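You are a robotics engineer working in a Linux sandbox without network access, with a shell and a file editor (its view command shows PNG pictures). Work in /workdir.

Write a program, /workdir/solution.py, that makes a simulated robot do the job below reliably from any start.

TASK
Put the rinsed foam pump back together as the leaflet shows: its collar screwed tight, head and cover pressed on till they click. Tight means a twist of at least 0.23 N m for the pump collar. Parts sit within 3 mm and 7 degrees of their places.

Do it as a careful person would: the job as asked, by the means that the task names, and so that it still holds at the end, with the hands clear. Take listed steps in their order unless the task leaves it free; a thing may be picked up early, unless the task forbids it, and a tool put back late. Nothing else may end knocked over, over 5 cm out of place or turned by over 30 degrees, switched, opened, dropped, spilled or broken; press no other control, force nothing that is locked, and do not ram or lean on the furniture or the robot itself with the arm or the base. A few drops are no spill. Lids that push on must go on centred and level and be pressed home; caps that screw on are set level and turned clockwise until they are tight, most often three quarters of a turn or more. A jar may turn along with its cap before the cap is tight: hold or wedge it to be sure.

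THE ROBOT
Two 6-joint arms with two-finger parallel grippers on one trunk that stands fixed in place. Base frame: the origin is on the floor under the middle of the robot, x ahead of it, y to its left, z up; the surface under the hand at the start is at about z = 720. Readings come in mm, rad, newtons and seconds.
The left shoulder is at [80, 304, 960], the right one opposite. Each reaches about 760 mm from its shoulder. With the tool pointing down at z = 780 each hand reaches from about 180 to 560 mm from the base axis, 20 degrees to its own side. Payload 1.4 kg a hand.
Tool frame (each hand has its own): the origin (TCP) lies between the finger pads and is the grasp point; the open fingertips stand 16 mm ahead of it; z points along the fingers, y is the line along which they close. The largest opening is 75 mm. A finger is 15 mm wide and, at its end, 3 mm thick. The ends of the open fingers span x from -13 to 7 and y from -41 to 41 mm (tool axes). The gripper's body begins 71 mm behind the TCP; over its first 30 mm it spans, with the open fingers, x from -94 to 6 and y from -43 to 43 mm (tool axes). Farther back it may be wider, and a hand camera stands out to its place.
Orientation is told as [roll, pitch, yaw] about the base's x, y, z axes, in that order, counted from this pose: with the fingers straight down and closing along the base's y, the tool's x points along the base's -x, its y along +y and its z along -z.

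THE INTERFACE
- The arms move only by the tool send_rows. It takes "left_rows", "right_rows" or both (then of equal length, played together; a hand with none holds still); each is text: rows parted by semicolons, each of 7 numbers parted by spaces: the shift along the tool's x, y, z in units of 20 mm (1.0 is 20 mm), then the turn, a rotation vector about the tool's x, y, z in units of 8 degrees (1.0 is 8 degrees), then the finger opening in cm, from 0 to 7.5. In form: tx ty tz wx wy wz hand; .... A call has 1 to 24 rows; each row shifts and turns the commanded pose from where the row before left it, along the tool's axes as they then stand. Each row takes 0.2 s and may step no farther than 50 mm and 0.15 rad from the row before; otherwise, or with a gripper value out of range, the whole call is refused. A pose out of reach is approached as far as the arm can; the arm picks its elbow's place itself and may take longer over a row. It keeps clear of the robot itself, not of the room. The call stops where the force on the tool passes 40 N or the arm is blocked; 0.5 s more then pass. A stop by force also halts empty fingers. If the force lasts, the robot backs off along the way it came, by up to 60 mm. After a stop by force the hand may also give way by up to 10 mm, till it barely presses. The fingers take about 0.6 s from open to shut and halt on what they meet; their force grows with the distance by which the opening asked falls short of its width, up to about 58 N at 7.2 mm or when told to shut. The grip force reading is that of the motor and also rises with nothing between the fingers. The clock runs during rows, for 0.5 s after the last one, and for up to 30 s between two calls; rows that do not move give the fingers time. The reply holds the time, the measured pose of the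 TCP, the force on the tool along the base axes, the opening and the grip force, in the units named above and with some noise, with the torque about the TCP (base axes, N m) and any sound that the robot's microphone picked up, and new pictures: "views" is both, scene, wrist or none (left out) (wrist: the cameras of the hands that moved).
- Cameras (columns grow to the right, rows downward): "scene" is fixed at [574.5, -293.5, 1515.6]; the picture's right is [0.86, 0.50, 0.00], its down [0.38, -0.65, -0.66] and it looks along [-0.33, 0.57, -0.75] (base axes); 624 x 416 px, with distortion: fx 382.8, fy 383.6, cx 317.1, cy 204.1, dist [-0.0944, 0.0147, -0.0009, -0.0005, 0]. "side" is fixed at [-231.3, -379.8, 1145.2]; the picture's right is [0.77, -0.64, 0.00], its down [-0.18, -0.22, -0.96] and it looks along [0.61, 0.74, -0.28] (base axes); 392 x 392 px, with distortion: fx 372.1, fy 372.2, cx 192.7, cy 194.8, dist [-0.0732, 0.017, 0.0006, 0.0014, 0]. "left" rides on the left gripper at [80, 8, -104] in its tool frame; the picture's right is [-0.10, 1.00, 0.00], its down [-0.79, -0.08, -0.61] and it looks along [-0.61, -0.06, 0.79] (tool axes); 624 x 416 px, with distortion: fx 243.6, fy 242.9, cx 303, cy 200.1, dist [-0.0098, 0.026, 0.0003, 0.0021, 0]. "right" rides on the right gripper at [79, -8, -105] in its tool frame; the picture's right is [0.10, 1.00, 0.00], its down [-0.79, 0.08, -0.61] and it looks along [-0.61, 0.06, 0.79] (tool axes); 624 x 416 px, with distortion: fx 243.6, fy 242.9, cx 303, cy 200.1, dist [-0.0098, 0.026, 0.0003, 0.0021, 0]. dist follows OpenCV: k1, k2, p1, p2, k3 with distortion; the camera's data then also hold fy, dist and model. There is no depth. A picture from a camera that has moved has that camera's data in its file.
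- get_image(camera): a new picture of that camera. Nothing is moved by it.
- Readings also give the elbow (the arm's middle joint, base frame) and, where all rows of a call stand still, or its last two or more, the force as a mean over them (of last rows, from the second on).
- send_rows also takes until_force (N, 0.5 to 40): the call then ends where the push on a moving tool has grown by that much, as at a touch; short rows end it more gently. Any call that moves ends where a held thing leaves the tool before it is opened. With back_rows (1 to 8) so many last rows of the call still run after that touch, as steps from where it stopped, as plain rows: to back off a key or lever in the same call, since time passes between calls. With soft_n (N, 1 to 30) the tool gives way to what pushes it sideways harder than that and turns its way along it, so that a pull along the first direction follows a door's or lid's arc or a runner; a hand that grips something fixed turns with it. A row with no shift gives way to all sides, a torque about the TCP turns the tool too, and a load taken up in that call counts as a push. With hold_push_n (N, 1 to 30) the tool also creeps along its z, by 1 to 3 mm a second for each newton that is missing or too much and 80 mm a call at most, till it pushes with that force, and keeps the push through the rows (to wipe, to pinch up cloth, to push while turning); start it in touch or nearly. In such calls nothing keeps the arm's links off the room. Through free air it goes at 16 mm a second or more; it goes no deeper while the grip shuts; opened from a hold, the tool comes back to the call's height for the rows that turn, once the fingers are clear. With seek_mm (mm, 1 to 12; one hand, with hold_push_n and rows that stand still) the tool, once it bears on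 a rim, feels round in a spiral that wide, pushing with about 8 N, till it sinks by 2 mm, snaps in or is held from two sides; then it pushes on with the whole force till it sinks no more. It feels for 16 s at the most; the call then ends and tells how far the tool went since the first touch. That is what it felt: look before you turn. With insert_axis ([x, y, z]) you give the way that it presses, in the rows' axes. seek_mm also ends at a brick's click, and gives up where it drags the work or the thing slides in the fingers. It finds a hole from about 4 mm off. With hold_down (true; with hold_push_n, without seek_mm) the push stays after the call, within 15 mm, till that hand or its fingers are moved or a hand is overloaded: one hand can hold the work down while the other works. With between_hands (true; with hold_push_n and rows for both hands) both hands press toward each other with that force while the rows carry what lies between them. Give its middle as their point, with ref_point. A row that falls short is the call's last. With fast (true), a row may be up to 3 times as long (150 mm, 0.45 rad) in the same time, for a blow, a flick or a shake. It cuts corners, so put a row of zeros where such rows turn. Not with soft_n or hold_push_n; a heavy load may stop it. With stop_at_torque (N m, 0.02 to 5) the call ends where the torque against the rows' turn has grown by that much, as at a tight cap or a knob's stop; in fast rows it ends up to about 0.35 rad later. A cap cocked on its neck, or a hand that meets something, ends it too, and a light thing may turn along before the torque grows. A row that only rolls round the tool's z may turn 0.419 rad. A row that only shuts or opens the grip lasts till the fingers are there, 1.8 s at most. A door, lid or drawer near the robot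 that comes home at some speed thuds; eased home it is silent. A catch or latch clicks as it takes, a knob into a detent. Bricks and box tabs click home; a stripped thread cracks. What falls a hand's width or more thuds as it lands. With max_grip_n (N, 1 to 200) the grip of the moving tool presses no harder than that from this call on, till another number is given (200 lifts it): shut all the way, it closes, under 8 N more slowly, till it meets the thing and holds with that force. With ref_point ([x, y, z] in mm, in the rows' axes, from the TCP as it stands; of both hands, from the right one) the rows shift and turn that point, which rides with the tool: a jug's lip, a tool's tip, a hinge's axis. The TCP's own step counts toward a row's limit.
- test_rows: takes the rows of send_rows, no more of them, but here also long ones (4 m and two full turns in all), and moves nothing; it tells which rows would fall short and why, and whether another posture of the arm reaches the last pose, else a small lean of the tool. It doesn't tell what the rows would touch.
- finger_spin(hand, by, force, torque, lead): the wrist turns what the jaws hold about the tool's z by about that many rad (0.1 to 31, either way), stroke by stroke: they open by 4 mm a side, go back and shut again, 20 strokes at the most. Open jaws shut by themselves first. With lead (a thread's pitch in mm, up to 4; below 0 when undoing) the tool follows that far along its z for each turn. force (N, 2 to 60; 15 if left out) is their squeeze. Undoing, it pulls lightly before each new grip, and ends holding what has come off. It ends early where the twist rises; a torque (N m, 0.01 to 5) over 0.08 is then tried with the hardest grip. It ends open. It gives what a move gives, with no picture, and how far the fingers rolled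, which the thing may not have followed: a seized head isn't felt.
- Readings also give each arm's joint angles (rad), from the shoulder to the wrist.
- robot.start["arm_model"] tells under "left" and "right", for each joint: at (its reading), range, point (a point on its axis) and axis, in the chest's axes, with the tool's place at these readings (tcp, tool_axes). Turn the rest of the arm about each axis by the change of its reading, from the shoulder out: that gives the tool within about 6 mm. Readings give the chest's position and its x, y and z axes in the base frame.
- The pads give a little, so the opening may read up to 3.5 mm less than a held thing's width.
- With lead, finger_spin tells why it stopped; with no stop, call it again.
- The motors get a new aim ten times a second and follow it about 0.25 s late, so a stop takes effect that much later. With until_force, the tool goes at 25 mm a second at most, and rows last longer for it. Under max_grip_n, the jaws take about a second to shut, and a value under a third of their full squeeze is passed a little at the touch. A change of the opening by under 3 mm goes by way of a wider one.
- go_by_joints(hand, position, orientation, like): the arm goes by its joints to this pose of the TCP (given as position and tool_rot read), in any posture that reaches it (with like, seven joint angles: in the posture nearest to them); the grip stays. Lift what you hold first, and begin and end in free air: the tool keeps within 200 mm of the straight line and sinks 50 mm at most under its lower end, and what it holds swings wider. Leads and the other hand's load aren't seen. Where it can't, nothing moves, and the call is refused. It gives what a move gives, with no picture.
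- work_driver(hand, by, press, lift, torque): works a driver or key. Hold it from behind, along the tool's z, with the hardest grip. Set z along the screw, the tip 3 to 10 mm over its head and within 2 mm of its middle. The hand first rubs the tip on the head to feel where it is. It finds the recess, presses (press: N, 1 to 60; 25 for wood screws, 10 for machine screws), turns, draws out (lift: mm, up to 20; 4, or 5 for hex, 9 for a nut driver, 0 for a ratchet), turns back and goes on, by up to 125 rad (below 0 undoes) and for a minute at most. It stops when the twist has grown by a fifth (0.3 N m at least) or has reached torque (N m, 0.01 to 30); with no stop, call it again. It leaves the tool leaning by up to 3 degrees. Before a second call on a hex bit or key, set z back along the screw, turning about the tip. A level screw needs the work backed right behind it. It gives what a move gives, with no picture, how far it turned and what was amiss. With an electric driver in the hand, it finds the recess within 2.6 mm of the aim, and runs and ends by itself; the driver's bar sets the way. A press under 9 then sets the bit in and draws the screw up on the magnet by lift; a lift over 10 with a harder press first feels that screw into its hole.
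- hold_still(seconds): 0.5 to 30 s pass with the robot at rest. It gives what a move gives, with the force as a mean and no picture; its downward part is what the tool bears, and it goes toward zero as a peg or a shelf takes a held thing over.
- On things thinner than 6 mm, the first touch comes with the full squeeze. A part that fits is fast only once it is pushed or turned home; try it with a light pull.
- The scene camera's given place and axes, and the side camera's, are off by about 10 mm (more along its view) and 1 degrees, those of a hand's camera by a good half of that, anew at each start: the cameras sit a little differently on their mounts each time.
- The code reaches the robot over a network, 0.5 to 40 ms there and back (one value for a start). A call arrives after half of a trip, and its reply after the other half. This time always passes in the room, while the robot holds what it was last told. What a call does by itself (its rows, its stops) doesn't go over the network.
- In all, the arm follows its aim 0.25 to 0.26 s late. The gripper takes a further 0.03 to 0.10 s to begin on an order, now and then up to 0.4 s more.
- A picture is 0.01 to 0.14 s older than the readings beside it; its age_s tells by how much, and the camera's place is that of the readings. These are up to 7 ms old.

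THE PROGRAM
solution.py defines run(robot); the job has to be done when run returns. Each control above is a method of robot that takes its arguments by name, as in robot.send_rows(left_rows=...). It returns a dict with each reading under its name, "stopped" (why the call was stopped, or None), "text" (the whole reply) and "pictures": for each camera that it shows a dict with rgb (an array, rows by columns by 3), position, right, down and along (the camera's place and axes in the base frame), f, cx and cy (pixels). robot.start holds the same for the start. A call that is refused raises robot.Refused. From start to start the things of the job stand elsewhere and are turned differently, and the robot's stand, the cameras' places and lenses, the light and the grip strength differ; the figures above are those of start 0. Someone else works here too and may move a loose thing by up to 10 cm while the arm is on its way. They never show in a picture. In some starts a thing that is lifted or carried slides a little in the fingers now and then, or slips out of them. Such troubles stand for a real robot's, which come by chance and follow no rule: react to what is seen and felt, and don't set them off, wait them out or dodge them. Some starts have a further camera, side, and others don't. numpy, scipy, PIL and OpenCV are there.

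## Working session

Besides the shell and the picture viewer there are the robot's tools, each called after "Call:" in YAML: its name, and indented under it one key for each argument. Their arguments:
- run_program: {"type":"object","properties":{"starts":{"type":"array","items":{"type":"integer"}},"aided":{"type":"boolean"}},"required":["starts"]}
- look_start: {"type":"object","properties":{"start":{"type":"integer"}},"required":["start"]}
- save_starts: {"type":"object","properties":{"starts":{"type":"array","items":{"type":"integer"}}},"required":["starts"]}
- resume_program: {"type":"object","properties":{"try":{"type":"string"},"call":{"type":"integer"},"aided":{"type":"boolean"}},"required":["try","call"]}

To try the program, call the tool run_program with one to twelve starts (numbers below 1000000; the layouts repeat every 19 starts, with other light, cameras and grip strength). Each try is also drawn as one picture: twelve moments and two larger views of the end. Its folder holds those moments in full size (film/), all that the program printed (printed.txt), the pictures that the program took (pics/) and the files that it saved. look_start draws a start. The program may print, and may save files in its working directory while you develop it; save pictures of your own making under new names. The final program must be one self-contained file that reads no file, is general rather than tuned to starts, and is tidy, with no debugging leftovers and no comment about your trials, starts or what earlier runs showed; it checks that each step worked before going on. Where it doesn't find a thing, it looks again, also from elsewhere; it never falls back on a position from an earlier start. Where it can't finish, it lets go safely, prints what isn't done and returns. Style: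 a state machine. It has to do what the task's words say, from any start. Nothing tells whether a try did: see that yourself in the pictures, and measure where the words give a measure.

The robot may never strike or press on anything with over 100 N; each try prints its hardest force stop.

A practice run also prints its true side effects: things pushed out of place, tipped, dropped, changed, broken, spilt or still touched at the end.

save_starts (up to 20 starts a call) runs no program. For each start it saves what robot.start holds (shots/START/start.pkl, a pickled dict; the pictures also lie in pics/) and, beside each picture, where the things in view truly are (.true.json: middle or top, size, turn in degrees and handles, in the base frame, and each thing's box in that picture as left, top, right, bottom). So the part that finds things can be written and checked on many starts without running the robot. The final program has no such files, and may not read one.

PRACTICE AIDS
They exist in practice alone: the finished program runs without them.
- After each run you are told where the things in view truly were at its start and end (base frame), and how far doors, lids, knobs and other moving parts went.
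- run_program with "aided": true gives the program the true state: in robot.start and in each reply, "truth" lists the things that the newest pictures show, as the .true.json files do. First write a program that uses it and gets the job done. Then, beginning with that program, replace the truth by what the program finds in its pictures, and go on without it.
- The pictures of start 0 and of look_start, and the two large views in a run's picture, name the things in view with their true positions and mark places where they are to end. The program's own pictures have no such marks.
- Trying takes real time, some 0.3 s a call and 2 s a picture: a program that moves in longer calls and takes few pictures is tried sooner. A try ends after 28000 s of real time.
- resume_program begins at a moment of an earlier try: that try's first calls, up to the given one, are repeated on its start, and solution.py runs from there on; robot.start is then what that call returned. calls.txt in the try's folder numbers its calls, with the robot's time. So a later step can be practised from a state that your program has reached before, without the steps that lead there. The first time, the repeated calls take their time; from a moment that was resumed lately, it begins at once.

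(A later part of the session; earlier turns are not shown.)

View /tmp/m.png

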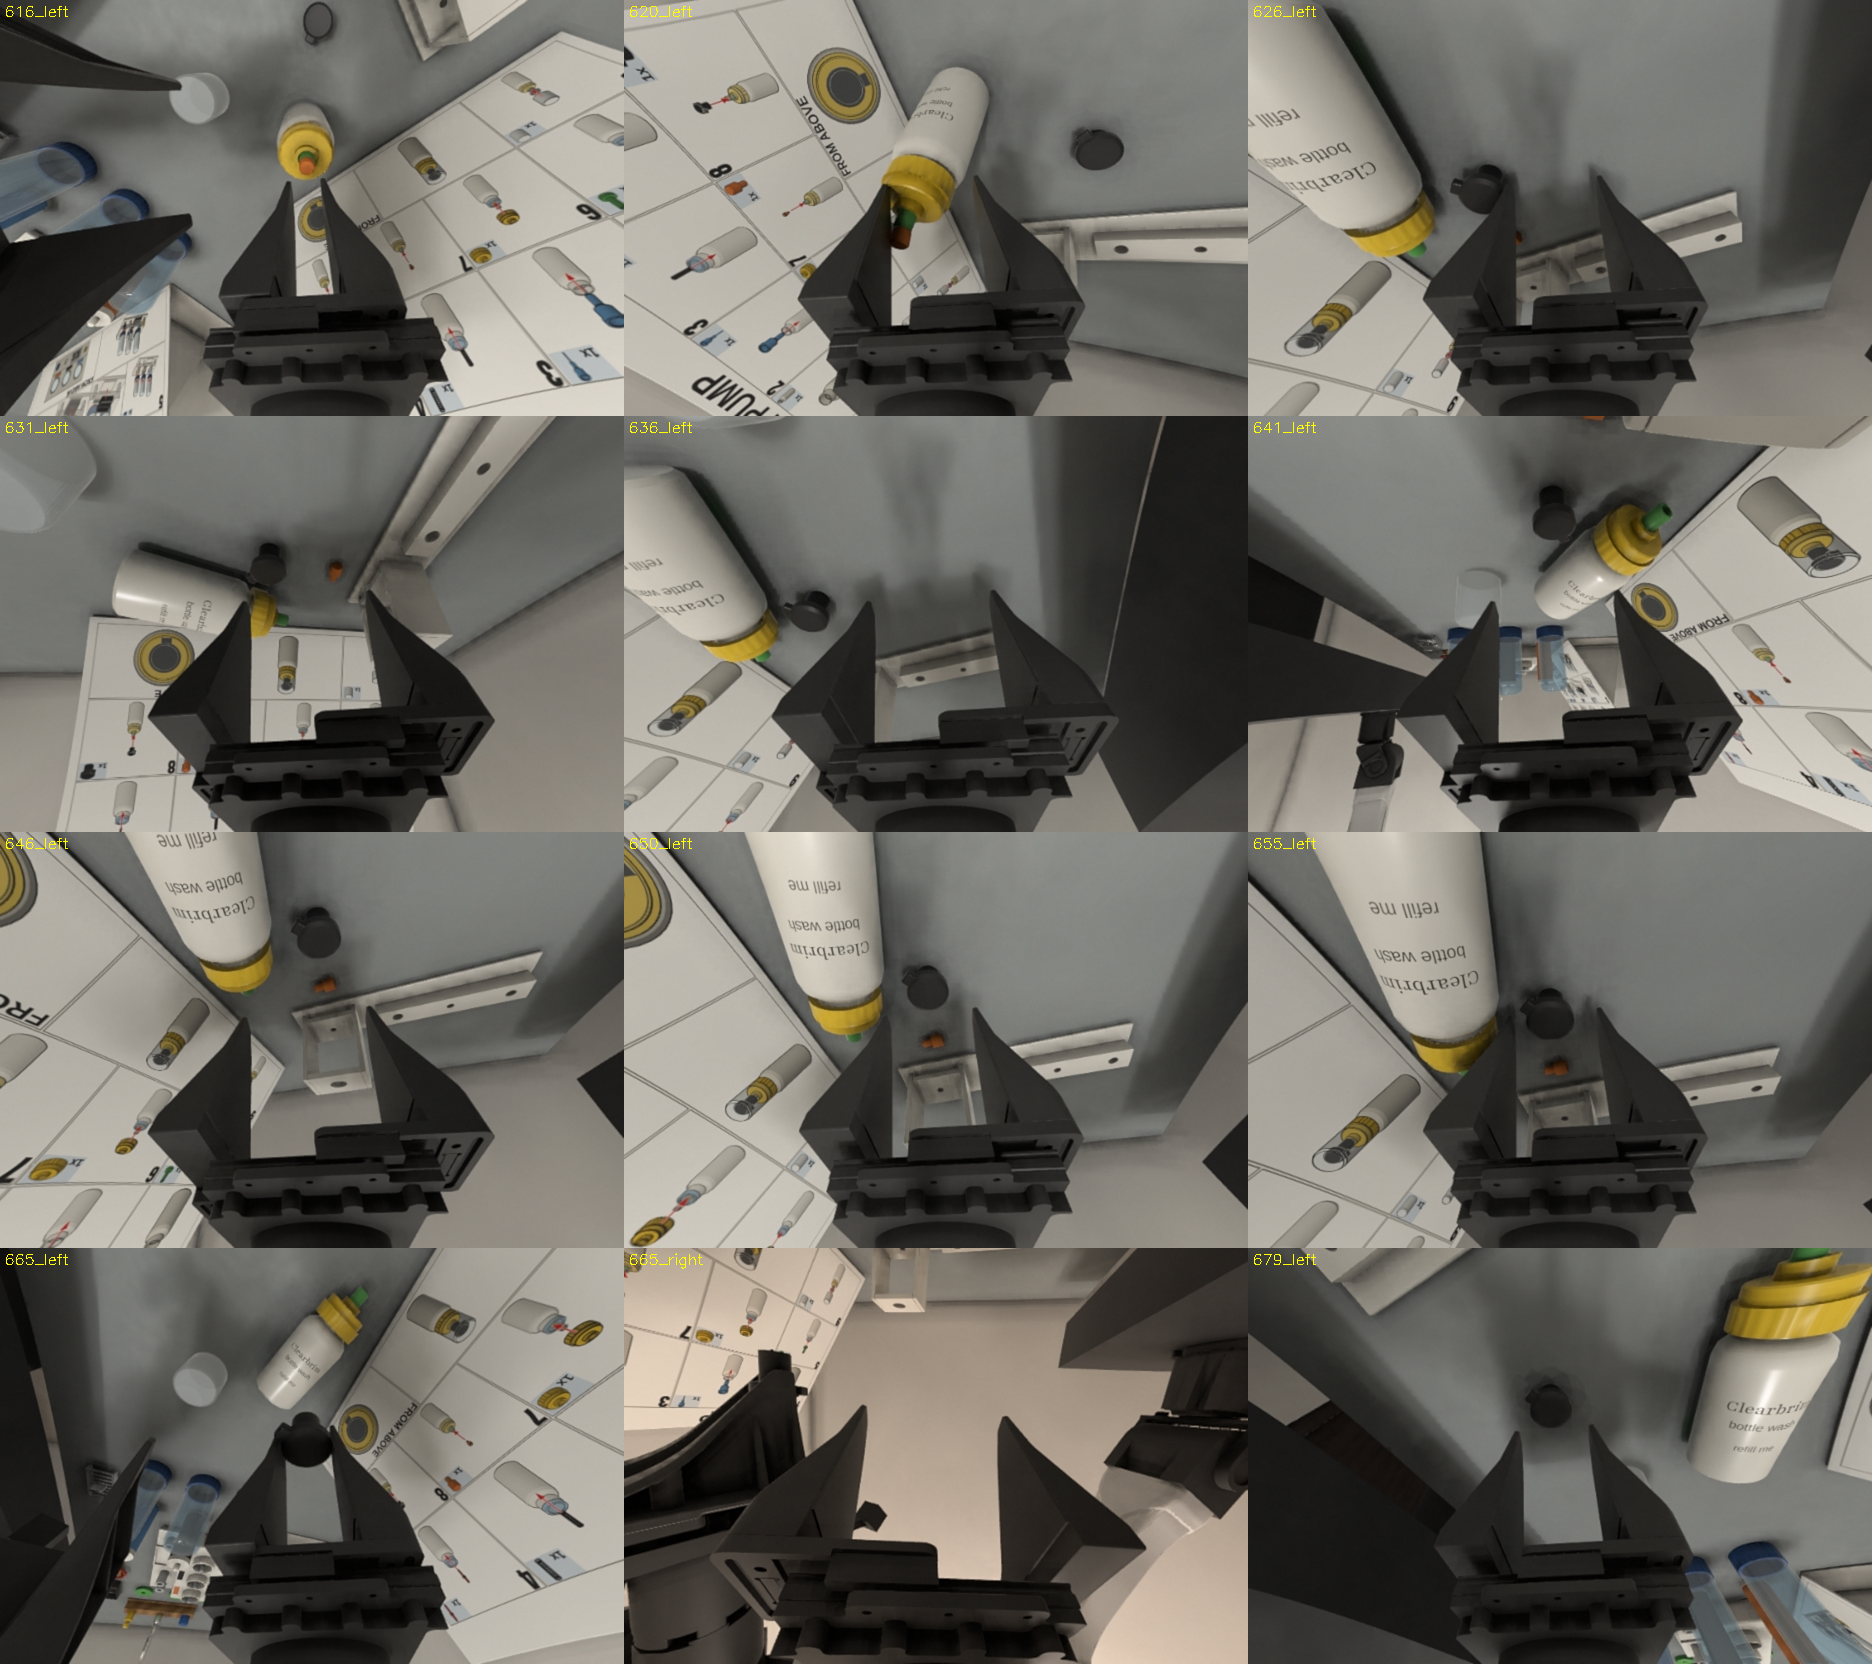

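View /tmp/m2.png

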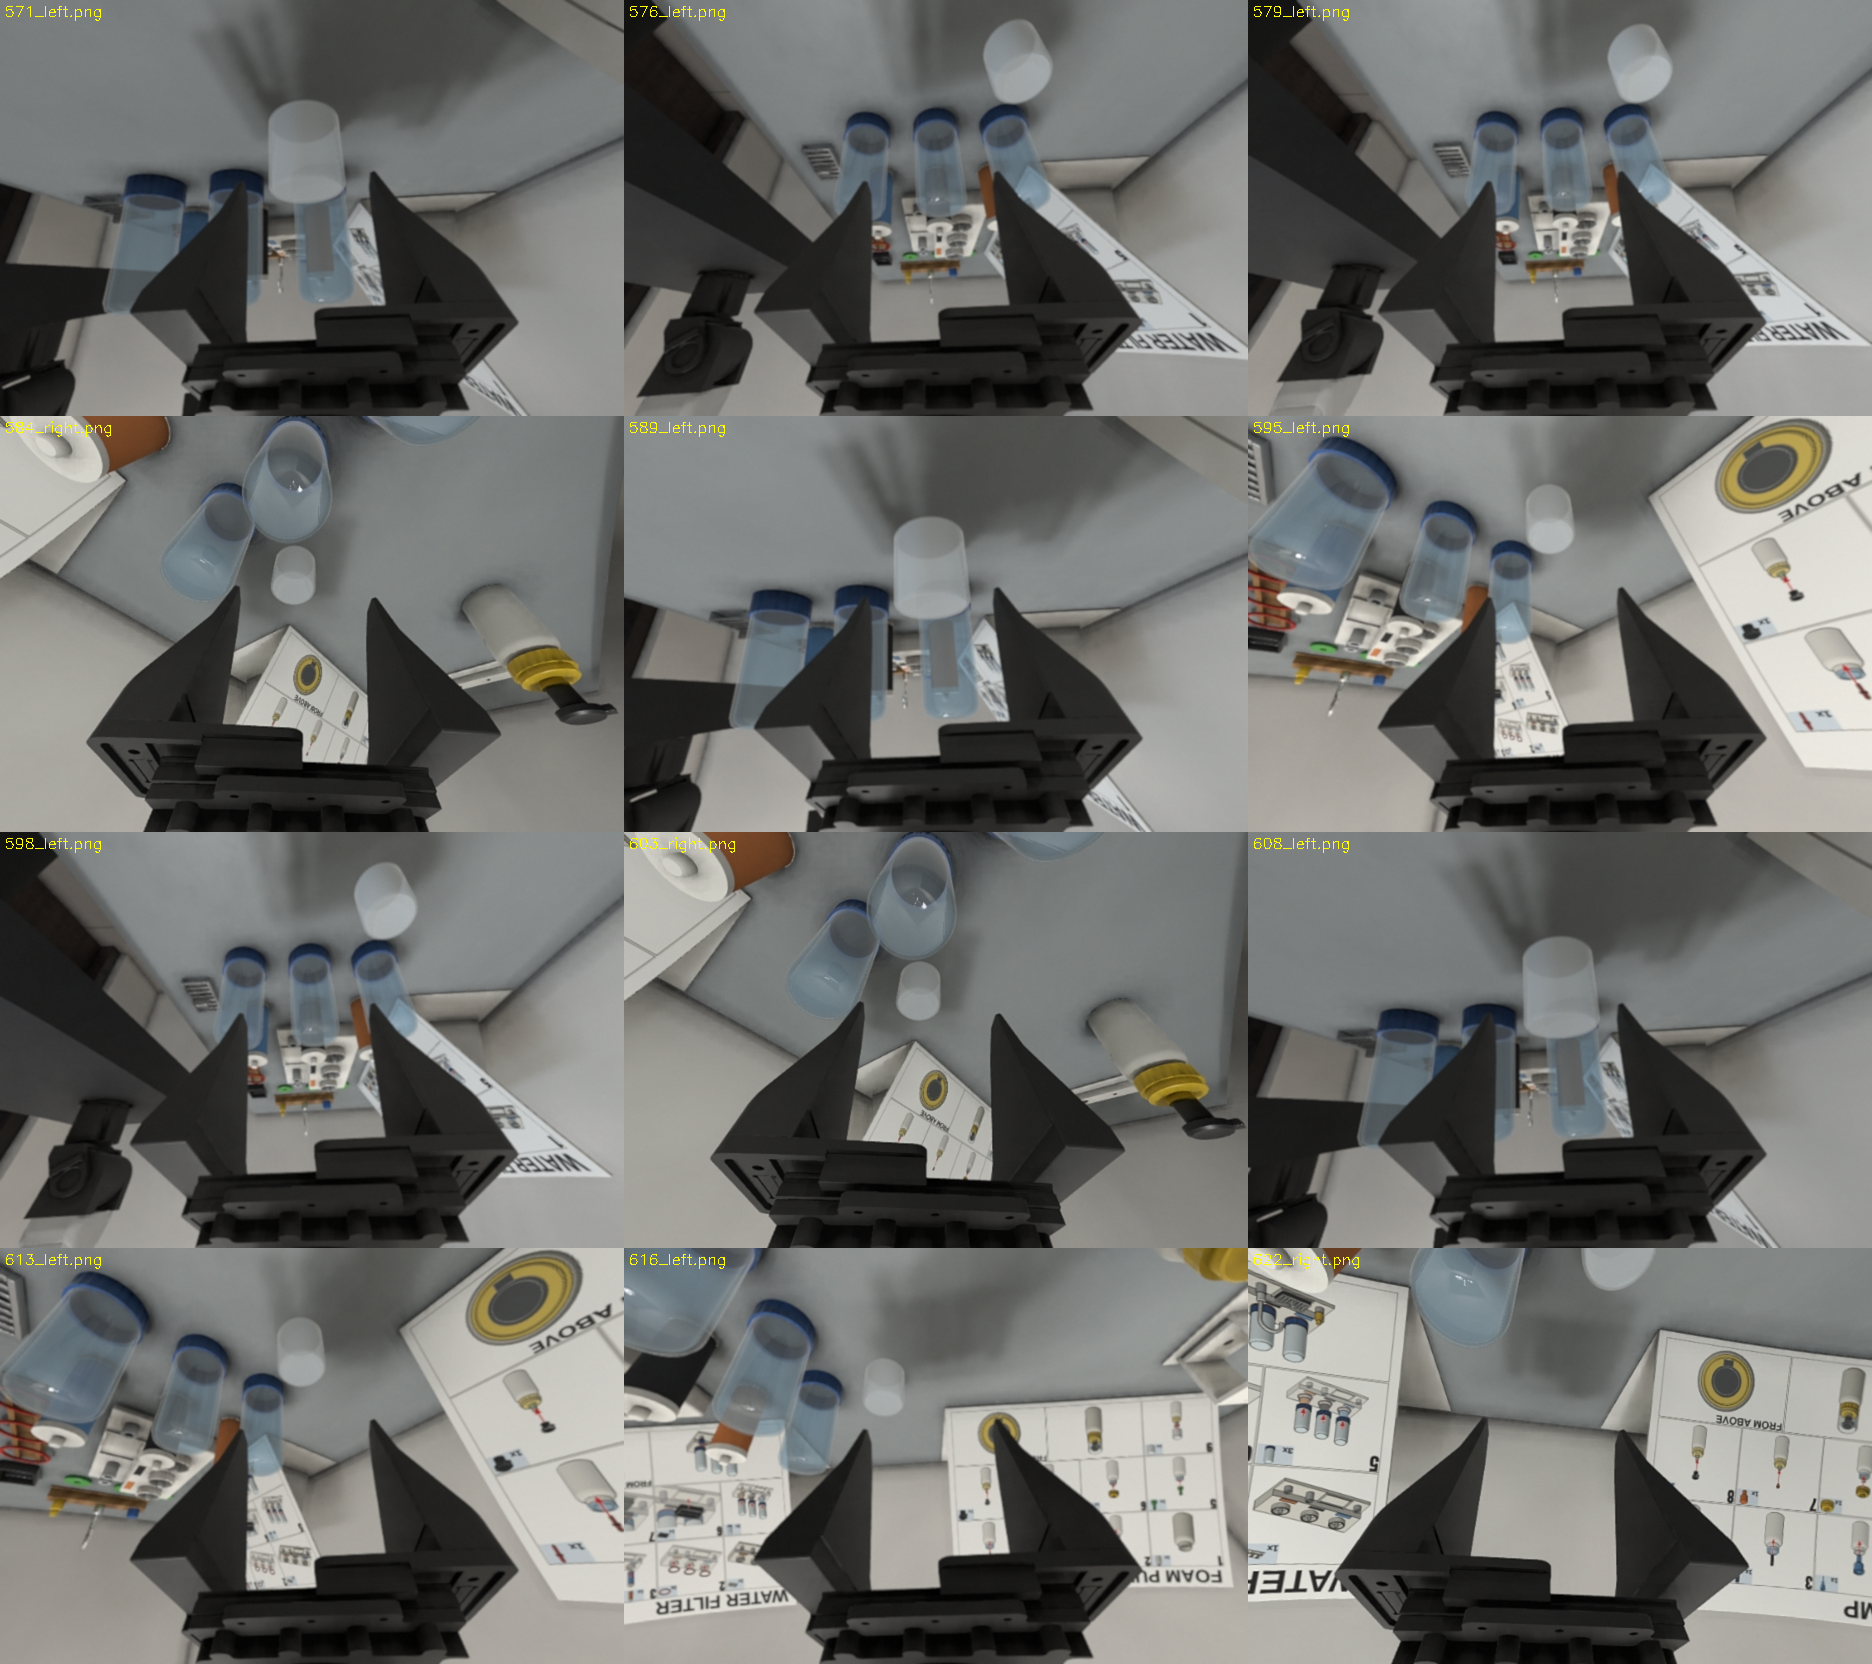

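```bash
cd /workdir/dev; for k in 603_left 616_left 620_left 626_left 616_right; do cat ../runs/065_start232/pics/$k.json | cut -c1-170; echo; done; ls ../runs/065_start232 ../runs/065_start232/film; grep -n "def approach" -B3 -A22 src/6_plans.py; grep -n "def travel" -A62 src/5_arm.py; grep -n "def clearance" -A25 src/5_arm.py;  grep -n "def park" -A16 src/5_arm.py; grep -n "class View" -A75 src/3_vision.py
```

```text
{"position": [352.7, 181.2, 1005.9], "right": [0.5746, 0.8184, 0.01], "down": [0.7064, -0.5021, 0.4989], "along": [0.4133, -0.2796, -0.8666], "f": 243.6, "cx": 303.0, "cy

{"position": [352.0, 183.8, 1045.1], "right": [0.5761, 0.8173, 0.0039], "down": [0.7096, -0.5025, 0.494], "along": [0.4058, -0.2818, -0.8695], "f": 243.6, "cx": 303.0, "c

{"position": [336.4, 131.4, 952.9], "right": [-0.8306, 0.3914, -0.396], "down": [0.1233, 0.8229, 0.5547], "along": [0.543, 0.4119, -0.7318], "f": 243.6, "cx": 303.0, "cy"

{"position": [279.7, 154.1, 866.0], "right": [-0.9064, 0.4223, -0.013], "down": [0.3221, 0.7104, 0.6258], "along": [0.2735, 0.563, -0.7799], "f": 243.6, "cx": 303.0, "cy"

{"position": [253.6, 6.3, 912.5], "right": [-0.7274, 0.6742, -0.1277], "down": [-0.2337, -0.0683, 0.9699], "along": [0.6452, 0.7353, 0.2072], "f": 243.6, "cx": 303.0, "cy

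../runs/065_start232:
calls.txt
film
film.png
pics
printed.txt
solution.py

../runs/065_start232/film:
00_0s.png
01_55s.png
02_122s.png
03_195s.png
04_301s.png
05_474s.png
06_771s.png
07_948s.png
08_1171s.png
09_1445s.png
10_1776s.png
11_2160s.png
76-        turned = replace(self, body=body, rot=swing_onto(self.body.axis, body.axis) @ self.rot)
77-        return turned if joint_room(self.arm.solve(turned.tcp, turned.rot)) > 0.05 else replace(self, body=body)
78-
79:    def approach(self):
80-        """Shifts along the tool's axes from this grip to where the hand stops to look, the farthest first.
81-
82-        Beside something tall, the hand looks from farther up as well and comes down away from that.
83-        """
84-        sides, backs = np.array([0, -4, 4, -8, 8]), np.array([14, 30, APPROACH, 55, 65, APPROACH + 35])
85-        tcps = self.tcp + grid(sides, [0], -backs) @ self.rot.T
86-        joints = self.arm.solve(tcps, np.array([self.rot] * len(tcps)))
87-        free = self.arm.clearance(joints, without=(self.body.kind, "table")).reshape(len(sides), -1)
88-        far = free[0, 2] < 10 and free[0, -1] > free[0, 2] + 3
89-        side = sides[np.minimum(free[:, :6 if far else 3].min(1), 7).argmax()]
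90-        return grid([side], [0], [-APPROACH - 35, -APPROACH - 20, -14] if far else [-APPROACH, -14])
91-
92-    def leanings(self, nozzle):
93-        """This grip at its best for each lean of the fingers against the part's axis."""
94-        body = self.gripped
95-        heading, lean = grid(circle(36), np.r_[span(np.pi, 0.15), -0.07, 0.07]).T
96-        rot = frame(body.axis) @ facing(heading, lean)
97-        keep = (np.abs(rot[:, 2, 1]) < 0.2) & (rot[:, 2, 2] < -0.3)
98-        rot, lean = rot[keep], lean[keep]
99-        tcp, out = replace(self, rot=rot).tcp, way_out(self.arm.room, self.body)
100-        shut = carried(np.vstack(hand_balls(self.width + 1.5)), tcp, rot)
101-        poses = np.stack([tcp, *(tcp - back * rot[:, :, 2] for back in (APPROACH / 2, APPROACH))], 1)
187:    def travel(self, tcp, rot):
188-        """Goes to a pose by a way that keeps clear of everything."""
189-        goal = self.solve(tcp, rot)
190-        if np.abs(goal - self.joints()).max() > 0.015:
191-            for q in self.route(self.joints(), goal):
192-                self.swing(q)
193-
194-    def route(self, start, goal):
195-        """Joints to pass from start to goal: the cheapest way through a web whose legs are checked as needed."""
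196-        beside = self.other.balls(self.other.joints(), load=self.other.load)
197-        ends = np.array([start, goal])
198-        end_free, end_tcps = self.clearance(ends, None, self.load, (), beside), self.true_pose(ends)[0]
199-        if end_free[1] < min(-6, end_free[0]):
200-            self.barred.append(goal)
201-            raise Setback(f"there is no room for the {self.name} arm where it should go")
202-        near = np.vstack([self.ways_out(q) for q in ends])
203-        spread = np.random.default_rng(len(self.barred)).normal(0, 0.35, (8,) + near.shape)
204-        nodes = np.vstack([near, *(near + spread), *self.trail])
205-        nodes = np.vstack([ends, nodes[self.clearance(nodes, None, self.load, (), beside) > 2]])
206-        costs, checked = cdist(nodes, nodes, "chebyshev") + 0.15, set()
207-        while len(checked) < 900:
208-            before = dijkstra(costs, indices=1, return_predecessors=True)[1]
209-            path = [0]
210-            while path[-1] != 1 and path[-1] >= 0:
211-                path.append(before[path[-1]])
212-            if path[-1] < 0:
213-                break
214-            legs = [leg for leg in zip(path, path[1:]) if frozenset(leg) not in checked]
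215-            if not legs:
216-                return nodes[path[1:]]
217-            for a, b in legs:
218-                way = np.linspace(nodes[a], nodes[b], 3 + int(costs[a, b] / 0.05))
219-                wanted = np.minimum(20, (end_free + 0.3 * norm(self.true_pose(way)[0][:, None] - end_tcps)).min(1) - 1)
220-                free = self.clearance(way, None, self.load, (), beside)
221-                blocked = ((free - np.minimum(wanted, 0.5 * wanted)).min() < -1 or free[1:-1].min() < -50
222-                           or self.shuns(way[cdist(way, ends, "chebyshev").min(1) > 0.3]).any())
223-                costs[a, b] = costs[b, a] = np.inf if blocked else costs[a, b] + 0.3 * max((wanted - free).max(), 0)
224-                checked.add(frozenset((a, b)))
225-        self.barred.append(goal)
226-        raise ShutIn(f"the {self.name} arm has no clear way")
227-
228-    def ways_out(self, q):
229-        """Joints to pass on leaving q: above it, behind it, and drawn in toward the shoulder."""
230-        tcp, rot = self.true_pose(q)
231-        drawn_in = np.array([q[0], -0.15, 0.2, -0.2, 0.0, q[5]])
232-        back = tcp + np.array([30 * UP, 70 * UP, 140 * UP, -50 * rot[:, 2], -90 * rot[:, 2] + 30 * UP,
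233-                               90 * unit((self.base - tcp) * [1, 1, 0]) + 30 * UP])
234-        return np.vstack([self.solve(back, np.array([rot] * len(back))), (q + drawn_in) / 2, drawn_in])
235-
236-    def park(self):
237-        """Goes out of the way. Where the other arm shuts it in, that one goes first."""
238-        try:
239-            self.travel(*self.parked)
240-        except ShutIn:
241-            self.other.travel(*self.other.parked)
242-            self.travel(*self.parked)
243-
244-    def grip(self, opening, squeeze=None):
245-        self.opening = float(np.clip(opening, 0, 75))
246-        options = {"max_grip_n": squeeze} if squeeze else {}
247-        self.link.send(**{self.name + "_rows": self.row(np.zeros(3), np.zeros(3))}, **options)
248-
249-    def close_on(self, width, squeeze):
91:    def clearance(self, q, gap=None, load=(), without=(), beside=None, low=False):
92-        """The room left round the arm at each row of joints, and to the balls beside, if given.
93-
94-        With low, being close to the table does not count as long as it is not touched.
95-        """
96-        free = np.full(len(q), -100.0)
97-        good = joint_room(q) > 0.03
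98-        if good.any():
99-            balls = self.balls(q[good], gap, load)[:, 2:]
100-            space = self.room.distance(balls[..., :3], (*without, "table") if low else without)
101-            space = np.where(balls[..., 2] - balls[..., 3] < TABLE, np.minimum(space, balls[..., 2] - TABLE), space)
102-            upper = balls[:, :1, :3] - self.base
103-            hand = balls[:, 5:, :3] - self.base
104-            share = np.clip((hand * upper).sum(-1, keepdims=True) / LINKS[0] ** 2, 0, 1)
105-            space[:, 5:] = np.minimum(space[:, 5:], norm(hand - share * upper) - 46)
106-            for k in range(0, len(balls), 32) if beside is not None else ():
107-                apart = (cdist(balls[k:k + 32, :, :3].reshape(-1, 3), beside[:, :3]) - beside[:, 3]).min(1)
108-                space[k:k + 32] = np.minimum(space[k:k + 32], apart.reshape(-1, space.shape[1]))
109-            free[good] = (space - balls[..., 3]).min(1)
110-        return free
111-
112-    def shuns(self, q):
113-        """For each row of joints, how often the arm has failed to get to about there."""
114-        return (np.abs(q[..., None, :] - np.reshape(self.barred, (-1, 6))).max(-1) < 0.15).sum(-1)
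115-
116-    def row(self, shift, rotation):
236:    def park(self):
237-        """Goes out of the way. Where the other arm shuts it in, that one goes first."""
238-        try:
239-            self.travel(*self.parked)
240-        except ShutIn:
241-            self.other.travel(*self.other.parked)
242-            self.travel(*self.parked)
243-
244-    def grip(self, opening, squeeze=None):
245-        self.opening = float(np.clip(opening, 0, 75))
246-        options = {"max_grip_n": squeeze} if squeeze else {}
247-        self.link.send(**{self.name + "_rows": self.row(np.zeros(3), np.zeros(3))}, **options)
248-
249-    def close_on(self, width, squeeze):
250-        """Shuts the fingers on a part, by short steps on a slim one so as not to strike it."""
251-        stages = np.arange(width + 1, self.gap - 3, 3.2)[3::-1]
252-        if width < 14 and len(stages):
86:class View:
87-    """A picture of a hand's camera, with the robot's own parts masked out."""
88-
89-    def __init__(self, picture, arm):
90-        self.lens, self.arm, self.joints = Lens(picture), arm, arm.joints()
91-        self.raw, self.channels = picture["rgb"], {}
92-        sparse = self.raw[::3, ::3].astype(np.float32)
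93-        lit = sparse[sparse.min(2) >= np.percentile(sparse.min(2), 55)] + 1
94-        self.white = np.median(lit / lit.mean(1, keepdims=True), 0) * max(np.percentile(lit.mean(1), 25), 30)
95-        self.place(np.zeros(3))
96-        self.mask()
97-
98-    @property
99-    def rgb(self):
100-        return self.raw * np.float32(1 / self.white)
101-
102-    def place(self, shift):
103-        """Places the camera by the arm's present calibration, and by shift beyond that."""
104-        tcp, rot = self.arm.true_pose(self.joints)
105-        self.shift, self.eye, self.axes = shift, tcp + rot @ self.arm.eye + shift, rot @ self.arm.eye_axes
106-
107-    def mask(self):
108-        hidden = np.zeros(self.raw.shape[:2], np.uint8)
109-        ring = unit(grid(*[(-1, -0.4, 0.4, 1)] * 3))
110-        for balls in [own + np.r_[self.shift, 0] for own in self.arm.outline()[:3]] + self.arm.other.outline():
111-            balls = balls[(balls[:, :3] - self.eye) @ self.axes[:, 2] > 15]
112-            if len(balls):
113-                rim = self.project(balls[:, None, :3] + (balls[:, None, 3:] + 0.7) * ring).reshape(-1, 2)
114-                cv2.fillConvexPoly(hidden, cv2.convexHull(np.clip(rim, -3000, 3000).astype(np.int32)), 1)
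115-        hidden[[0, -1]] = hidden[:, [0, -1]] = 1
116-        self.open = 1 - cv2.dilate(hidden, np.ones((5, 5), np.uint8)).astype(np.float32)
117-
118-    def project(self, points):
119-        return self.lens.pixels((points - self.eye) @ self.axes)
120-
121-    def shows(self, points):
122-        return sample(self.open, self.project(points)) > 0.5
123-
124-    def channel(self, tint, blur=0.0):
125-        key = None if tint is None else tuple(tint), blur
126-        if key not in self.channels:
127-            if blur:
128-                image = cv2.GaussianBlur(self.channel(tint), (0, 0), blur)
129-            elif tint is None:
130-                image = 8 * np.sqrt(np.maximum(cv2.cornerMinEigenVal(np.log(self.rgb.mean(2) + 0.3), 3), 0))
131-                image = cv2.GaussianBlur(np.minimum(image, 0.5), (0, 0), 1.0)
132-            else:
133-                image = self.rgb @ np.float32(tint)
134-            self.channels = {**dict(list(self.channels.items())[-2:]), key: image}
135-        return self.channels[key]
136-
137-    def grain(self):
138-        """The direction of even faint edges, as the cosine and sine of twice their normal's angle."""
139-        if "grain" not in self.channels:
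140-            soft = cv2.GaussianBlur(np.log(self.rgb.mean(2) + 0.3), (0, 0), 1.0)
141-            down, right = np.gradient(soft)
142-            power = right * right + down * down + 0.008 ** 2
143-            self.channels["grain"] = (right * right - down * down) / power, 2 * right * down / power
144-        return self.channels["grain"]
145-
146-    def normals(self, points, tangents, outward):
147-        """Pixels of edge points and their normals in the picture, outward where that is known."""
148-        pixels = self.project(points)
149-        normals = unit(self.project(points + 0.1 * tangents) - pixels)[:, ::-1] * [1, -1]
150-        inward = ((self.project(points + 0.1 * outward) - pixels) * normals).sum(1) < 0
151-        return pixels, np.where(inward[:, None], -normals, normals)
152-
153-    def edges_of(self, body, others=()):
154-        axes, foot = frame(body.axis), body.at(0)
155-        points, tangents, outward = body.kind.edges((self.eye - foot) @ axes) @ axes.T
156-        keep = (foot[2] + points[:, 2] > body.floor) & ~self.arm.room.behind_holder(self.eye, foot + points)
157-        for other in others:
158-            if other is not body and not other.kind.clear:
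159-                keep[keep] = ~self.covered(foot + points[keep], other)
160-        return foot + points[keep], tangents[keep], outward[keep]
161-
```

```bash
cd /workdir/dev; grep -n "def best_shift" -B75 -A75 src/3_vision.py; grep -n "def align" -A25 src/*.py; grep -n "def best_grip" -B62 -A40 src/6_plans.py
```

```text
141-            down, right = np.gradient(soft)
142-            power = right * right + down * down + 0.008 ** 2
143-            self.channels["grain"] = (right * right - down * down) / power, 2 * right * down / power
144-        return self.channels["grain"]
145-
146-    def normals(self, points, tangents, outward):
147-        """Pixels of edge points and their normals in the picture, outward where that is known."""
148-        pixels = self.project(points)
149-        normals = unit(self.project(points + 0.1 * tangents) - pixels)[:, ::-1] * [1, -1]
150-        inward = ((self.project(points + 0.1 * outward) - pixels) * normals).sum(1) < 0
151-        return pixels, np.where(inward[:, None], -normals, normals)
152-
153-    def edges_of(self, body, others=()):
154-        axes, foot = frame(body.axis), body.at(0)
155-        points, tangents, outward = body.kind.edges((self.eye - foot) @ axes) @ axes.T
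156-        keep = (foot[2] + points[:, 2] > body.floor) & ~self.arm.room.behind_holder(self.eye, foot + points)
157-        for other in others:
158-            if other is not body and not other.kind.clear:
159-                keep[keep] = ~self.covered(foot + points[keep], other)
160-        return foot + points[keep], tangents[keep], outward[keep]
161-
162-    def covered(self, points, body):
163-        """Which points lie behind an opaque body."""
164-        axes, foot = frame(body.axis), body.at(0)
165-        sight = (self.eye - points) @ axes
166-        reach = np.arange(1.5, 160, 1.5)
167-        return body.kind.hit(body.kind.section, (points - foot) @ axes, unit(sight), reach)
168-
169-    def sets_off(self, body):
170-        """Whether a part stands out as its tint says. A pale one does so only against the table."""
171-        return not body.kind.pale or unit(body.middle - self.eye)[2] < -0.7
172-
173-
174-# ---------------------------------------------------------------- finding things
175-
176-def match(views, edges_in, tint, contrast, shifts, most):
177-    """How well an outline fits the pictures at each shift: 1 for a clear edge all round in many views."""
178-    total, weight = np.zeros(len(shifts)), np.zeros(len(shifts))
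179-    for view in views:
180-        points, tangents, outward = edges_in(view)
181-        chosen = np.nonzero(outward.any(1))[0]
182-        if len(chosen) < 4 or not view.shows(points[chosen[::len(chosen) // 3], None] + shifts[::11]).any():
183-            continue
184-        chosen = chosen[np.linspace(0, len(chosen) - 1, min(most, len(chosen))).astype(int)]
185-        normals = 1.6 * view.normals(points[chosen], tangents[chosen], outward[chosen])[1]
186-        pixels = view.project((points[chosen] + shifts[:, None]).astype(np.float32))
187-        image, seen = view.channel(tint, 1.0), sample(view.open, pixels)
188-        step = np.tanh((sample(image, pixels - normals) - sample(image, pixels + normals)) / contrast)
189-        share = min(1.0, 300 / norm(points.mean(0) - view.eye)) ** 2
190-        total += share * (step * seen).mean(1)
191-        weight += share * seen.mean(1)
192-    return total / (weight + 0.3)
193-
194-
195-def merits_among(view, body, others, shifts, most=90):
196-    """How well a body fits one view at each shift, counting less where little of it can be seen."""
197-    points, tangents, outward = view.edges_of(body, others)
198-    faint = body.kind.faint
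199-    chosen = np.nonzero(view.shows(points) & (outward.any(1) | faint))[0]
200-    if len(chosen) < 4:
201-        return np.zeros(len(shifts))
202-    chosen = chosen[np.linspace(0, len(chosen) - 1, min(most if faint else 50, len(chosen))).astype(int)]
203-    normals = view.normals(points[chosen], tangents[chosen], outward[chosen])[1]
204-    pixels = view.project((points[chosen] + shifts[:, None]).astype(np.float32))
205-    merit = 0.0
206-    if faint:
207-        (cosine, sine), (x, y) = view.grain(), normals.T
208-        merit = sample(cosine, pixels) * (x * x - y * y) + sample(sine, pixels) * 2 * x * y
209-    if view.sets_off(body):
210-        image, normals = view.channel(body.tint_among(others), 1.0), 1.6 * normals * outward[chosen].any(1)[:, None]
211-        step = np.tanh((sample(image, pixels - normals) - sample(image, pixels + normals)) / body.kind.contrast)
212-        merit = (merit + step) / (1 + 0.5 * faint)
213-    return (merit * sample(view.open, pixels)).sum(1) / (len(chosen) + 8)
214-
215-
216:def best_shift(views, body, shifts, most=60):
217-    """The body at the one of the shifts where it fits the views best, with its merit there as its score."""
218-    if body.kind.faint:
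219-        merits = [merits_among(view, body, (), shifts, most) for view in views]
220-        merit = sum(merits, np.zeros(len(shifts))) / (len(views) + 0.1)
221-    else:
222-        merit = match(views, lambda view: view.edges_of(body), body.kind.tint, body.kind.contrast, shifts, most)
223-    return replace(body, middle=body.middle + shifts[merit.argmax()], score=merit.max())
224-
225-
226-def sightings(view, group, others, reach):
227-    """The few shifts at which a group of bodies fits a view best, their merits, and how firm each is.
228-
229-    The last one stands for the group not being seen at all.
230-    """
231-    axes, steps = frame(unit(group[-1].middle - view.eye)), span(reach, 1)
232-    depths = span(reach, 6)
233-    shifts = grid(depths, steps, steps)[:, [1, 2, 0]] @ axes.T
234-    merits = sum(merits_among(view, body, others, shifts) for body in group).reshape(len(depths), -1)
235-    best = merits.max(0).astype(np.float32)
236-    peaks = np.nonzero(best == cv2.dilate(best.reshape(len(steps), -1), np.ones((5, 5))).ravel())[0]
237-    peaks = peaks[np.argsort(-best[peaks])[:6]]
238-    firm = axes @ np.diag(1 / np.array([1.2, 1.2, 10]) ** 2) @ axes.T
239-    return (np.vstack([shifts[merits.argmax(0)[peaks] * len(best) + peaks], np.zeros(3)]), np.r_[best[peaks], 0.12],
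240-            np.array([firm] * len(peaks) + [0 * firm]))
241-
242-
243-def likeliest(sighted, mixes, spreads):
244-    """The shifts that explain one of each set of sightings best, and the merits of those taken.
245-
246-    Each set sees the sum of the unknown shifts that its row of mixes gives.
247-    """
248-    matrix, pull, cost = np.diag(1 / np.ravel(spreads) ** 2.0)[None], np.zeros((1, np.size(spreads))), np.zeros(1)
249-    for (shifts, merits, firm), mix in zip(sighted, mixes):
250-        seen, drawn = np.kron(mix, np.eye(3)), np.einsum("kij,kj->ki", firm, shifts)
251-        matrix = (matrix[:, None] + seen.T @ firm @ seen).reshape(-1, *matrix.shape[1:])
252-        pull = (pull[:, None] + drawn @ seen).reshape(-1, pull.shape[1])
253-        cost = (cost[:, None] + (drawn * shifts).sum(1) - 50 * merits).ravel()
254-    answers = np.linalg.solve(matrix, pull[..., None])[..., 0]
255-    best = (cost - (pull * answers).sum(1)).argmin()
256-    taken = np.unravel_index(best, [len(merits) for _, merits, _ in sighted])
257-    return answers[best].reshape(-1, 3), np.array([merits[k] for (_, merits, _), k in zip(sighted, taken)])
258-
259-
260-def measure(view, body, reach, others):
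261-    """Edge points of a body, the normals and pixels at which they are found, and their weights."""
262-    points, tangents, outward = view.edges_of(body, others)
263-    keep = view.shows(points) & (outward.any(1) | (reach < 2.2 and body.kind.tint is not None))
264-    outline = outward[keep].any(1)
265-    if outline.sum() < 4:
266-        return None
267-    pixels, normals = view.normals(points[keep], tangents[keep], outward[keep])
268-    offset, steep = find_edges(view.channel(body.tint_among(others)), pixels, normals, reach, view.sets_off(body))
269-    inner_offset, inner_steep = find_edges(view.channel(GREY), pixels, normals, reach, signed=False)
270-    usual = max(0.6 * np.percentile(steep[outline], 70), 0.25 * body.kind.contrast)
271-    weights = np.where(outline, np.clip(steep / usual, 0, 1), 0.4 * np.clip(inner_steep / 0.06, 0, 1)) ** 2
272-    found = pixels + np.where(outline, offset, inner_offset)[:, None] * normals
273-    return points[keep], normals, found, weights, outline
274-
275-
276-def fit(views, bodies, spreads, loose=(), reaches=(5, 3.5, 2.5, 1.5, 1.5)):
277-    """Moves bodies onto the edges in the views. The loose views' cameras shift too, and tilt about the last body.
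278-
279-    spreads holds for each body how far its middle may be off in x, y and z, and its axis in rad
280-    (then, if that differs, its heading).
281-    Each body comes back with the share of its outline that was found as its score.
282-    """
283-    start, bodies = bodies, [replace(body) for body in bodies]
284-    pivot, tilts = start[-1].middle, np.zeros((len(loose), 3))
285-    camera_spreads = [(5, 5, 5, 0.03, 0.03, 1e-4)] * len(loose)
286-    stiff = 1 / np.concatenate([np.r_[s[:4], s[3], s[-1]] for s in spreads] + camera_spreads) ** 2
287-    for reach in reaches:
288-        hits, counts = np.zeros(len(bodies)), np.zeros(len(bodies))
289-        matrix = np.diag(stiff)
290-        pull = stiff * np.concatenate(
291-            [np.r_[was.middle - now.middle, np.cross(now.axis, was.axis)] for was, now in zip(start, bodies)]
src/4_room.py:261:def align(view, holder, point):
src/4_room.py-262-    """Shifts a view's camera so that it sees the holder's cage where the map has it, if point is beside that."""
src/4_room.py-263-    middle, axes, _ = holder[4]
src/4_room.py-264-    if norm((point - middle)[:2]) > 60:
src/4_room.py-265-        return
src/4_room.py-266-    found = origin = middle - axes @ [120, 0, 81]
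src/4_room.py-267-    for steps in (span(13, 1), span(1.2, 0.3)):
src/4_room.py-268-        merit, found, _ = best_placing([view], cage_top(), [(found, axes)], grid(steps, steps, steps))
src/4_room.py-269-    trace("align", merit, origin - found)
src/4_room.py-270-    if merit - (norm(origin - found) / 25) ** 2 > 0.95:
src/4_room.py-271-        view.place(view.shift + origin - found)
src/4_room.py-272-        view.mask()
src/4_room.py-273-
src/4_room.py-274-
src/4_room.py-275-def find_holder(views, pin):
src/4_room.py-276-    """The holder's plate, its rail with the pin in the middle, and the cage at its end."""
src/4_room.py-277-    views = sorted(views, key=lambda view: norm(view.eye - pin.middle))[:7]
src/4_room.py-278-    outlines = [(outline_of([(-71, -30, 5), (158, -30, 5), (158, 30, 5), (-71, 30, 5)], 10), GREY), cage_top()[0]]
src/4_room.py-279-    origin = np.r_[pin.middle[:2], TABLE]
src/4_room.py-280-    axes = best_placing(views, outlines, [(origin, about(2, a)) for a in circle(150)], grid([-2, 2], [-2, 2], [0]))[2]
src/4_room.py-281-    axes = best_placing(views, outlines, [(origin, axes @ about(2, a)) for a in span(0.04, 0.008)], np.zeros((1, 3)))[2]
src/4_room.py-282-    return [block(origin, axes, low, high) for low, high in (
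src/4_room.py-283-        ((-71, -30, -9), (158, 30, HOLDER_PLATE)), ((-65, -12, 0), (69, 12, HOLDER_RAIL)),
src/4_room.py-284-        ((91, -22, 0), (96, 22, 84)), ((144, -22, 0), (149, 22, 84)), ((91, -22, 78), (149, 22, 84)),
src/4_room.py-285-        ((91, -22, 0), (149, 22, 12)))]
src/4_room.py-286-
83-        """
84-        sides, backs = np.array([0, -4, 4, -8, 8]), np.array([14, 30, APPROACH, 55, 65, APPROACH + 35])
85-        tcps = self.tcp + grid(sides, [0], -backs) @ self.rot.T
86-        joints = self.arm.solve(tcps, np.array([self.rot] * len(tcps)))
87-        free = self.arm.clearance(joints, without=(self.body.kind, "table")).reshape(len(sides), -1)
88-        far = free[0, 2] < 10 and free[0, -1] > free[0, 2] + 3
89-        side = sides[np.minimum(free[:, :6 if far else 3].min(1), 7).argmax()]
90-        return grid([side], [0], [-APPROACH - 35, -APPROACH - 20, -14] if far else [-APPROACH, -14])
91-
92-    def leanings(self, nozzle):
93-        """This grip at its best for each lean of the fingers against the part's axis."""
94-        body = self.gripped
95-        heading, lean = grid(circle(36), np.r_[span(np.pi, 0.15), -0.07, 0.07]).T
96-        rot = frame(body.axis) @ facing(heading, lean)
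97-        keep = (np.abs(rot[:, 2, 1]) < 0.2) & (rot[:, 2, 2] < -0.3)
98-        rot, lean = rot[keep], lean[keep]
99-        tcp, out = replace(self, rot=rot).tcp, way_out(self.arm.room, self.body)
100-        shut = carried(np.vstack(hand_balls(self.width + 1.5)), tcp, rot)
101-        poses = np.stack([tcp, *(tcp - back * rot[:, :, 2] for back in (APPROACH / 2, APPROACH))], 1)
102-        merit = np.minimum(ease(self.arm, poses, rot[:, None], self.opening, (body.kind,)),
103-                           ease(self.arm, tcp[:, None] + out + np.array([0 * UP, 25 * UP, 50 * UP]), rot[:, None],
104-                                self.width, (body.kind,)))
105-        merit -= 2 * np.abs(rot[:, 2, 1]) + 0.5 * (1 + rot[:, 2, 2]) + 1.5 * np.abs(np.sin(lean)) * body.upright
106-        merit -= 8 * np.maximum(np.abs(rot @ unit(self.arm.eye) @ body.axis) - 0.88, 0) * (not body.kind.stands)
107-        if nozzle is not None:
108-            merit -= 4 * np.maximum(np.abs(rot[:, :, 1] @ nozzle) - 0.3, 0)
109-        able = merit > -np.inf
110-        eyes = poses[able, 1] + rot[able] @ self.arm.eye
111-        merit[able] -= 1.5 * ~self.arm.room.in_sight(eyes, body.at(self.pinch), (body.kind,))
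112-        core = (body.at(self.pinch + span(4, 2)[:, None]) - tcp[:, None]) @ rot
113-        merit[~((np.abs(core[..., 0]) < 6) & (core[..., 2] < FINGERTIP - 1)).any(1)] = -np.inf
114-        merit[(body.distance(shut[..., :3]) - shut[..., 3]).min(1) < 0] = -np.inf
115-        best = [np.nonzero(lean == value)[0][merit[lean == value].argmax()] for value in np.unique(lean)]
116-        return [replace(self, rot=rot[k], merit=self.merit + merit[k]) for k in best if merit[k] > -np.inf]
117-
118-
119-def centred(body, height):
120-    """A part in tool axes once the fingers have closed on it: it lies in their middle plane."""
121-    pinch = body.at(height) * [1, 0, 1]
122-    axis = unit(body.axis * [1, 0, 1])
123-    return Body(body.kind, pinch - axis * (height - body.kind.height / 2), axis)
124-
125-
126-def placings(arm, load, width, goal, rise):
127-    """Merits, TCPs and tool axes for bringing a held part down to goal from rise above it.
128-
129-    Where the fingers, shut or opened, would meet the pump or the table, the poses end that much higher.
130-    """
131-    rot = turn(circle(36)[:, None] * goal.axis) @ frame(goal.axis) @ frame(load.axis).T
132-    tcp = goal.middle - rot @ load.middle
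133-    gap, without, lift = width + 8, (load.kind,), 0.0
134-    fingers = carried(np.vstack(hand_balls(width)[:2] + hand_balls(gap)[:2]), tcp, rot)
135-    if goal.upright and goal.at(0)[2] > TABLE + 10:
136-        lifts = np.arange(0, 60, 0.5)
137-        free = (arm.room.distance(fingers[0, :, :3] + lifts[:, None, None] * UP, without) - fingers[0, :, 3]).min(1)
138-        lift = lifts[free < 1.5].max(initial=-0.5) + 0.5
139-    fall = np.clip(TABLE - 3.5 - (fingers[..., 2] - fingers[..., 3]).min(1), 0, 12)
140-    tcp = tcp + (lift + fall[:, None]) * UP
141-    merit = ease(arm, tcp[:, None] + np.array([4, 25, max(rise - lift, 50)])[:, None] * UP, rot[:, None], gap, without)
142-    return merit - 5 * np.abs(rot[:, 2, 1]) - 2 * fall, tcp, rot
143-
144-
145:def best_grip(arms, body, pinches, goals, rise, nozzle=None):
146-    """The best grip that leads to one of the goals (pairs of merit and Body), and that goal.
147-
148-    Narrower openings, grips beside the part's middle and grips askew are tried where the room is tight.
149-    """
150-    best = -np.inf, None, None
151-    ends = [body] + [replace(body, axis=-body.axis)] * (body.kind is SPRING and not body.upright)
152-    ways = [(22, 0, 0, 0.0), (22, -3, 0, 0.3), (11, 0, 0, 0.5), (11, -3, 0, 0.8), (11, 3, 0, 0.9)]
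153-    askew = [(22, 0, skew, 0.7 + 2 * abs(skew)) for skew in (0.3, -0.3, 0.55, -0.55)]
154-    for play, aside, skew, cost in ways + askew if abs(body.axis[2]) < 0.7 else ways:
155-        for arm, end, pinch in product(arms, ends, pinches):
156-            handicap = cost + 0.5 * (arm.side < 0)
157-            if best[0] > max((worth for worth, _ in goals), default=-9) + 3.4 - handicap:
158-                continue
159-            grips = Grip(arm, end, pinch, play, aside, skew, merit=-handicap).leanings(nozzle)
160-            for grip, (worth, goal) in product(sorted(grips, key=lambda grip: -grip.merit), goals):
161-                if grip.merit + worth + 2 > best[0]:
162-                    total = grip.merit + worth + placings(arm, grip.load, grip.width, goal, rise)[0].max()
163-                    best = max(best, (total, grip, goal), key=lambda option: option[0])
164-    return best
165-
166-
167-def spot_merit(room, kind, xy):
168-    """How good places are for setting a part down: clear of other things, and handy for both arms."""
169-    points = np.c_[xy, np.full(len(xy), TABLE + 15)]
170-    free = room.distance(points, (kind, "table")) - kind.radius
171-    return np.minimum(free, 55) / 30 - 3 * (free < 12) - (norm(xy - WORK_SPOT) / 130) ** 2
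172-
173-
174-def free_spots(room, kind, count):
175-    xy = grid(np.arange(250, 450, 10), np.arange(-40, 340, 10))
176-    merit = spot_merit(room, kind, xy)
177-    for _ in range(count):
178-        yield merit.max(), xy[merit.argmax()]
179-        merit[norm(xy - xy[merit.argmax()]) < 50] = -np.inf
180-
181-
182-def resting_places(room, kind):
183-    """Merits and poses in which a part has room on the table, in a list for each spot, the handiest first."""
184-    for merit, xy in free_spots(room, kind, 16):
185-        rests = [rest for rest in list(other_ways(kind, xy))[::2]
```

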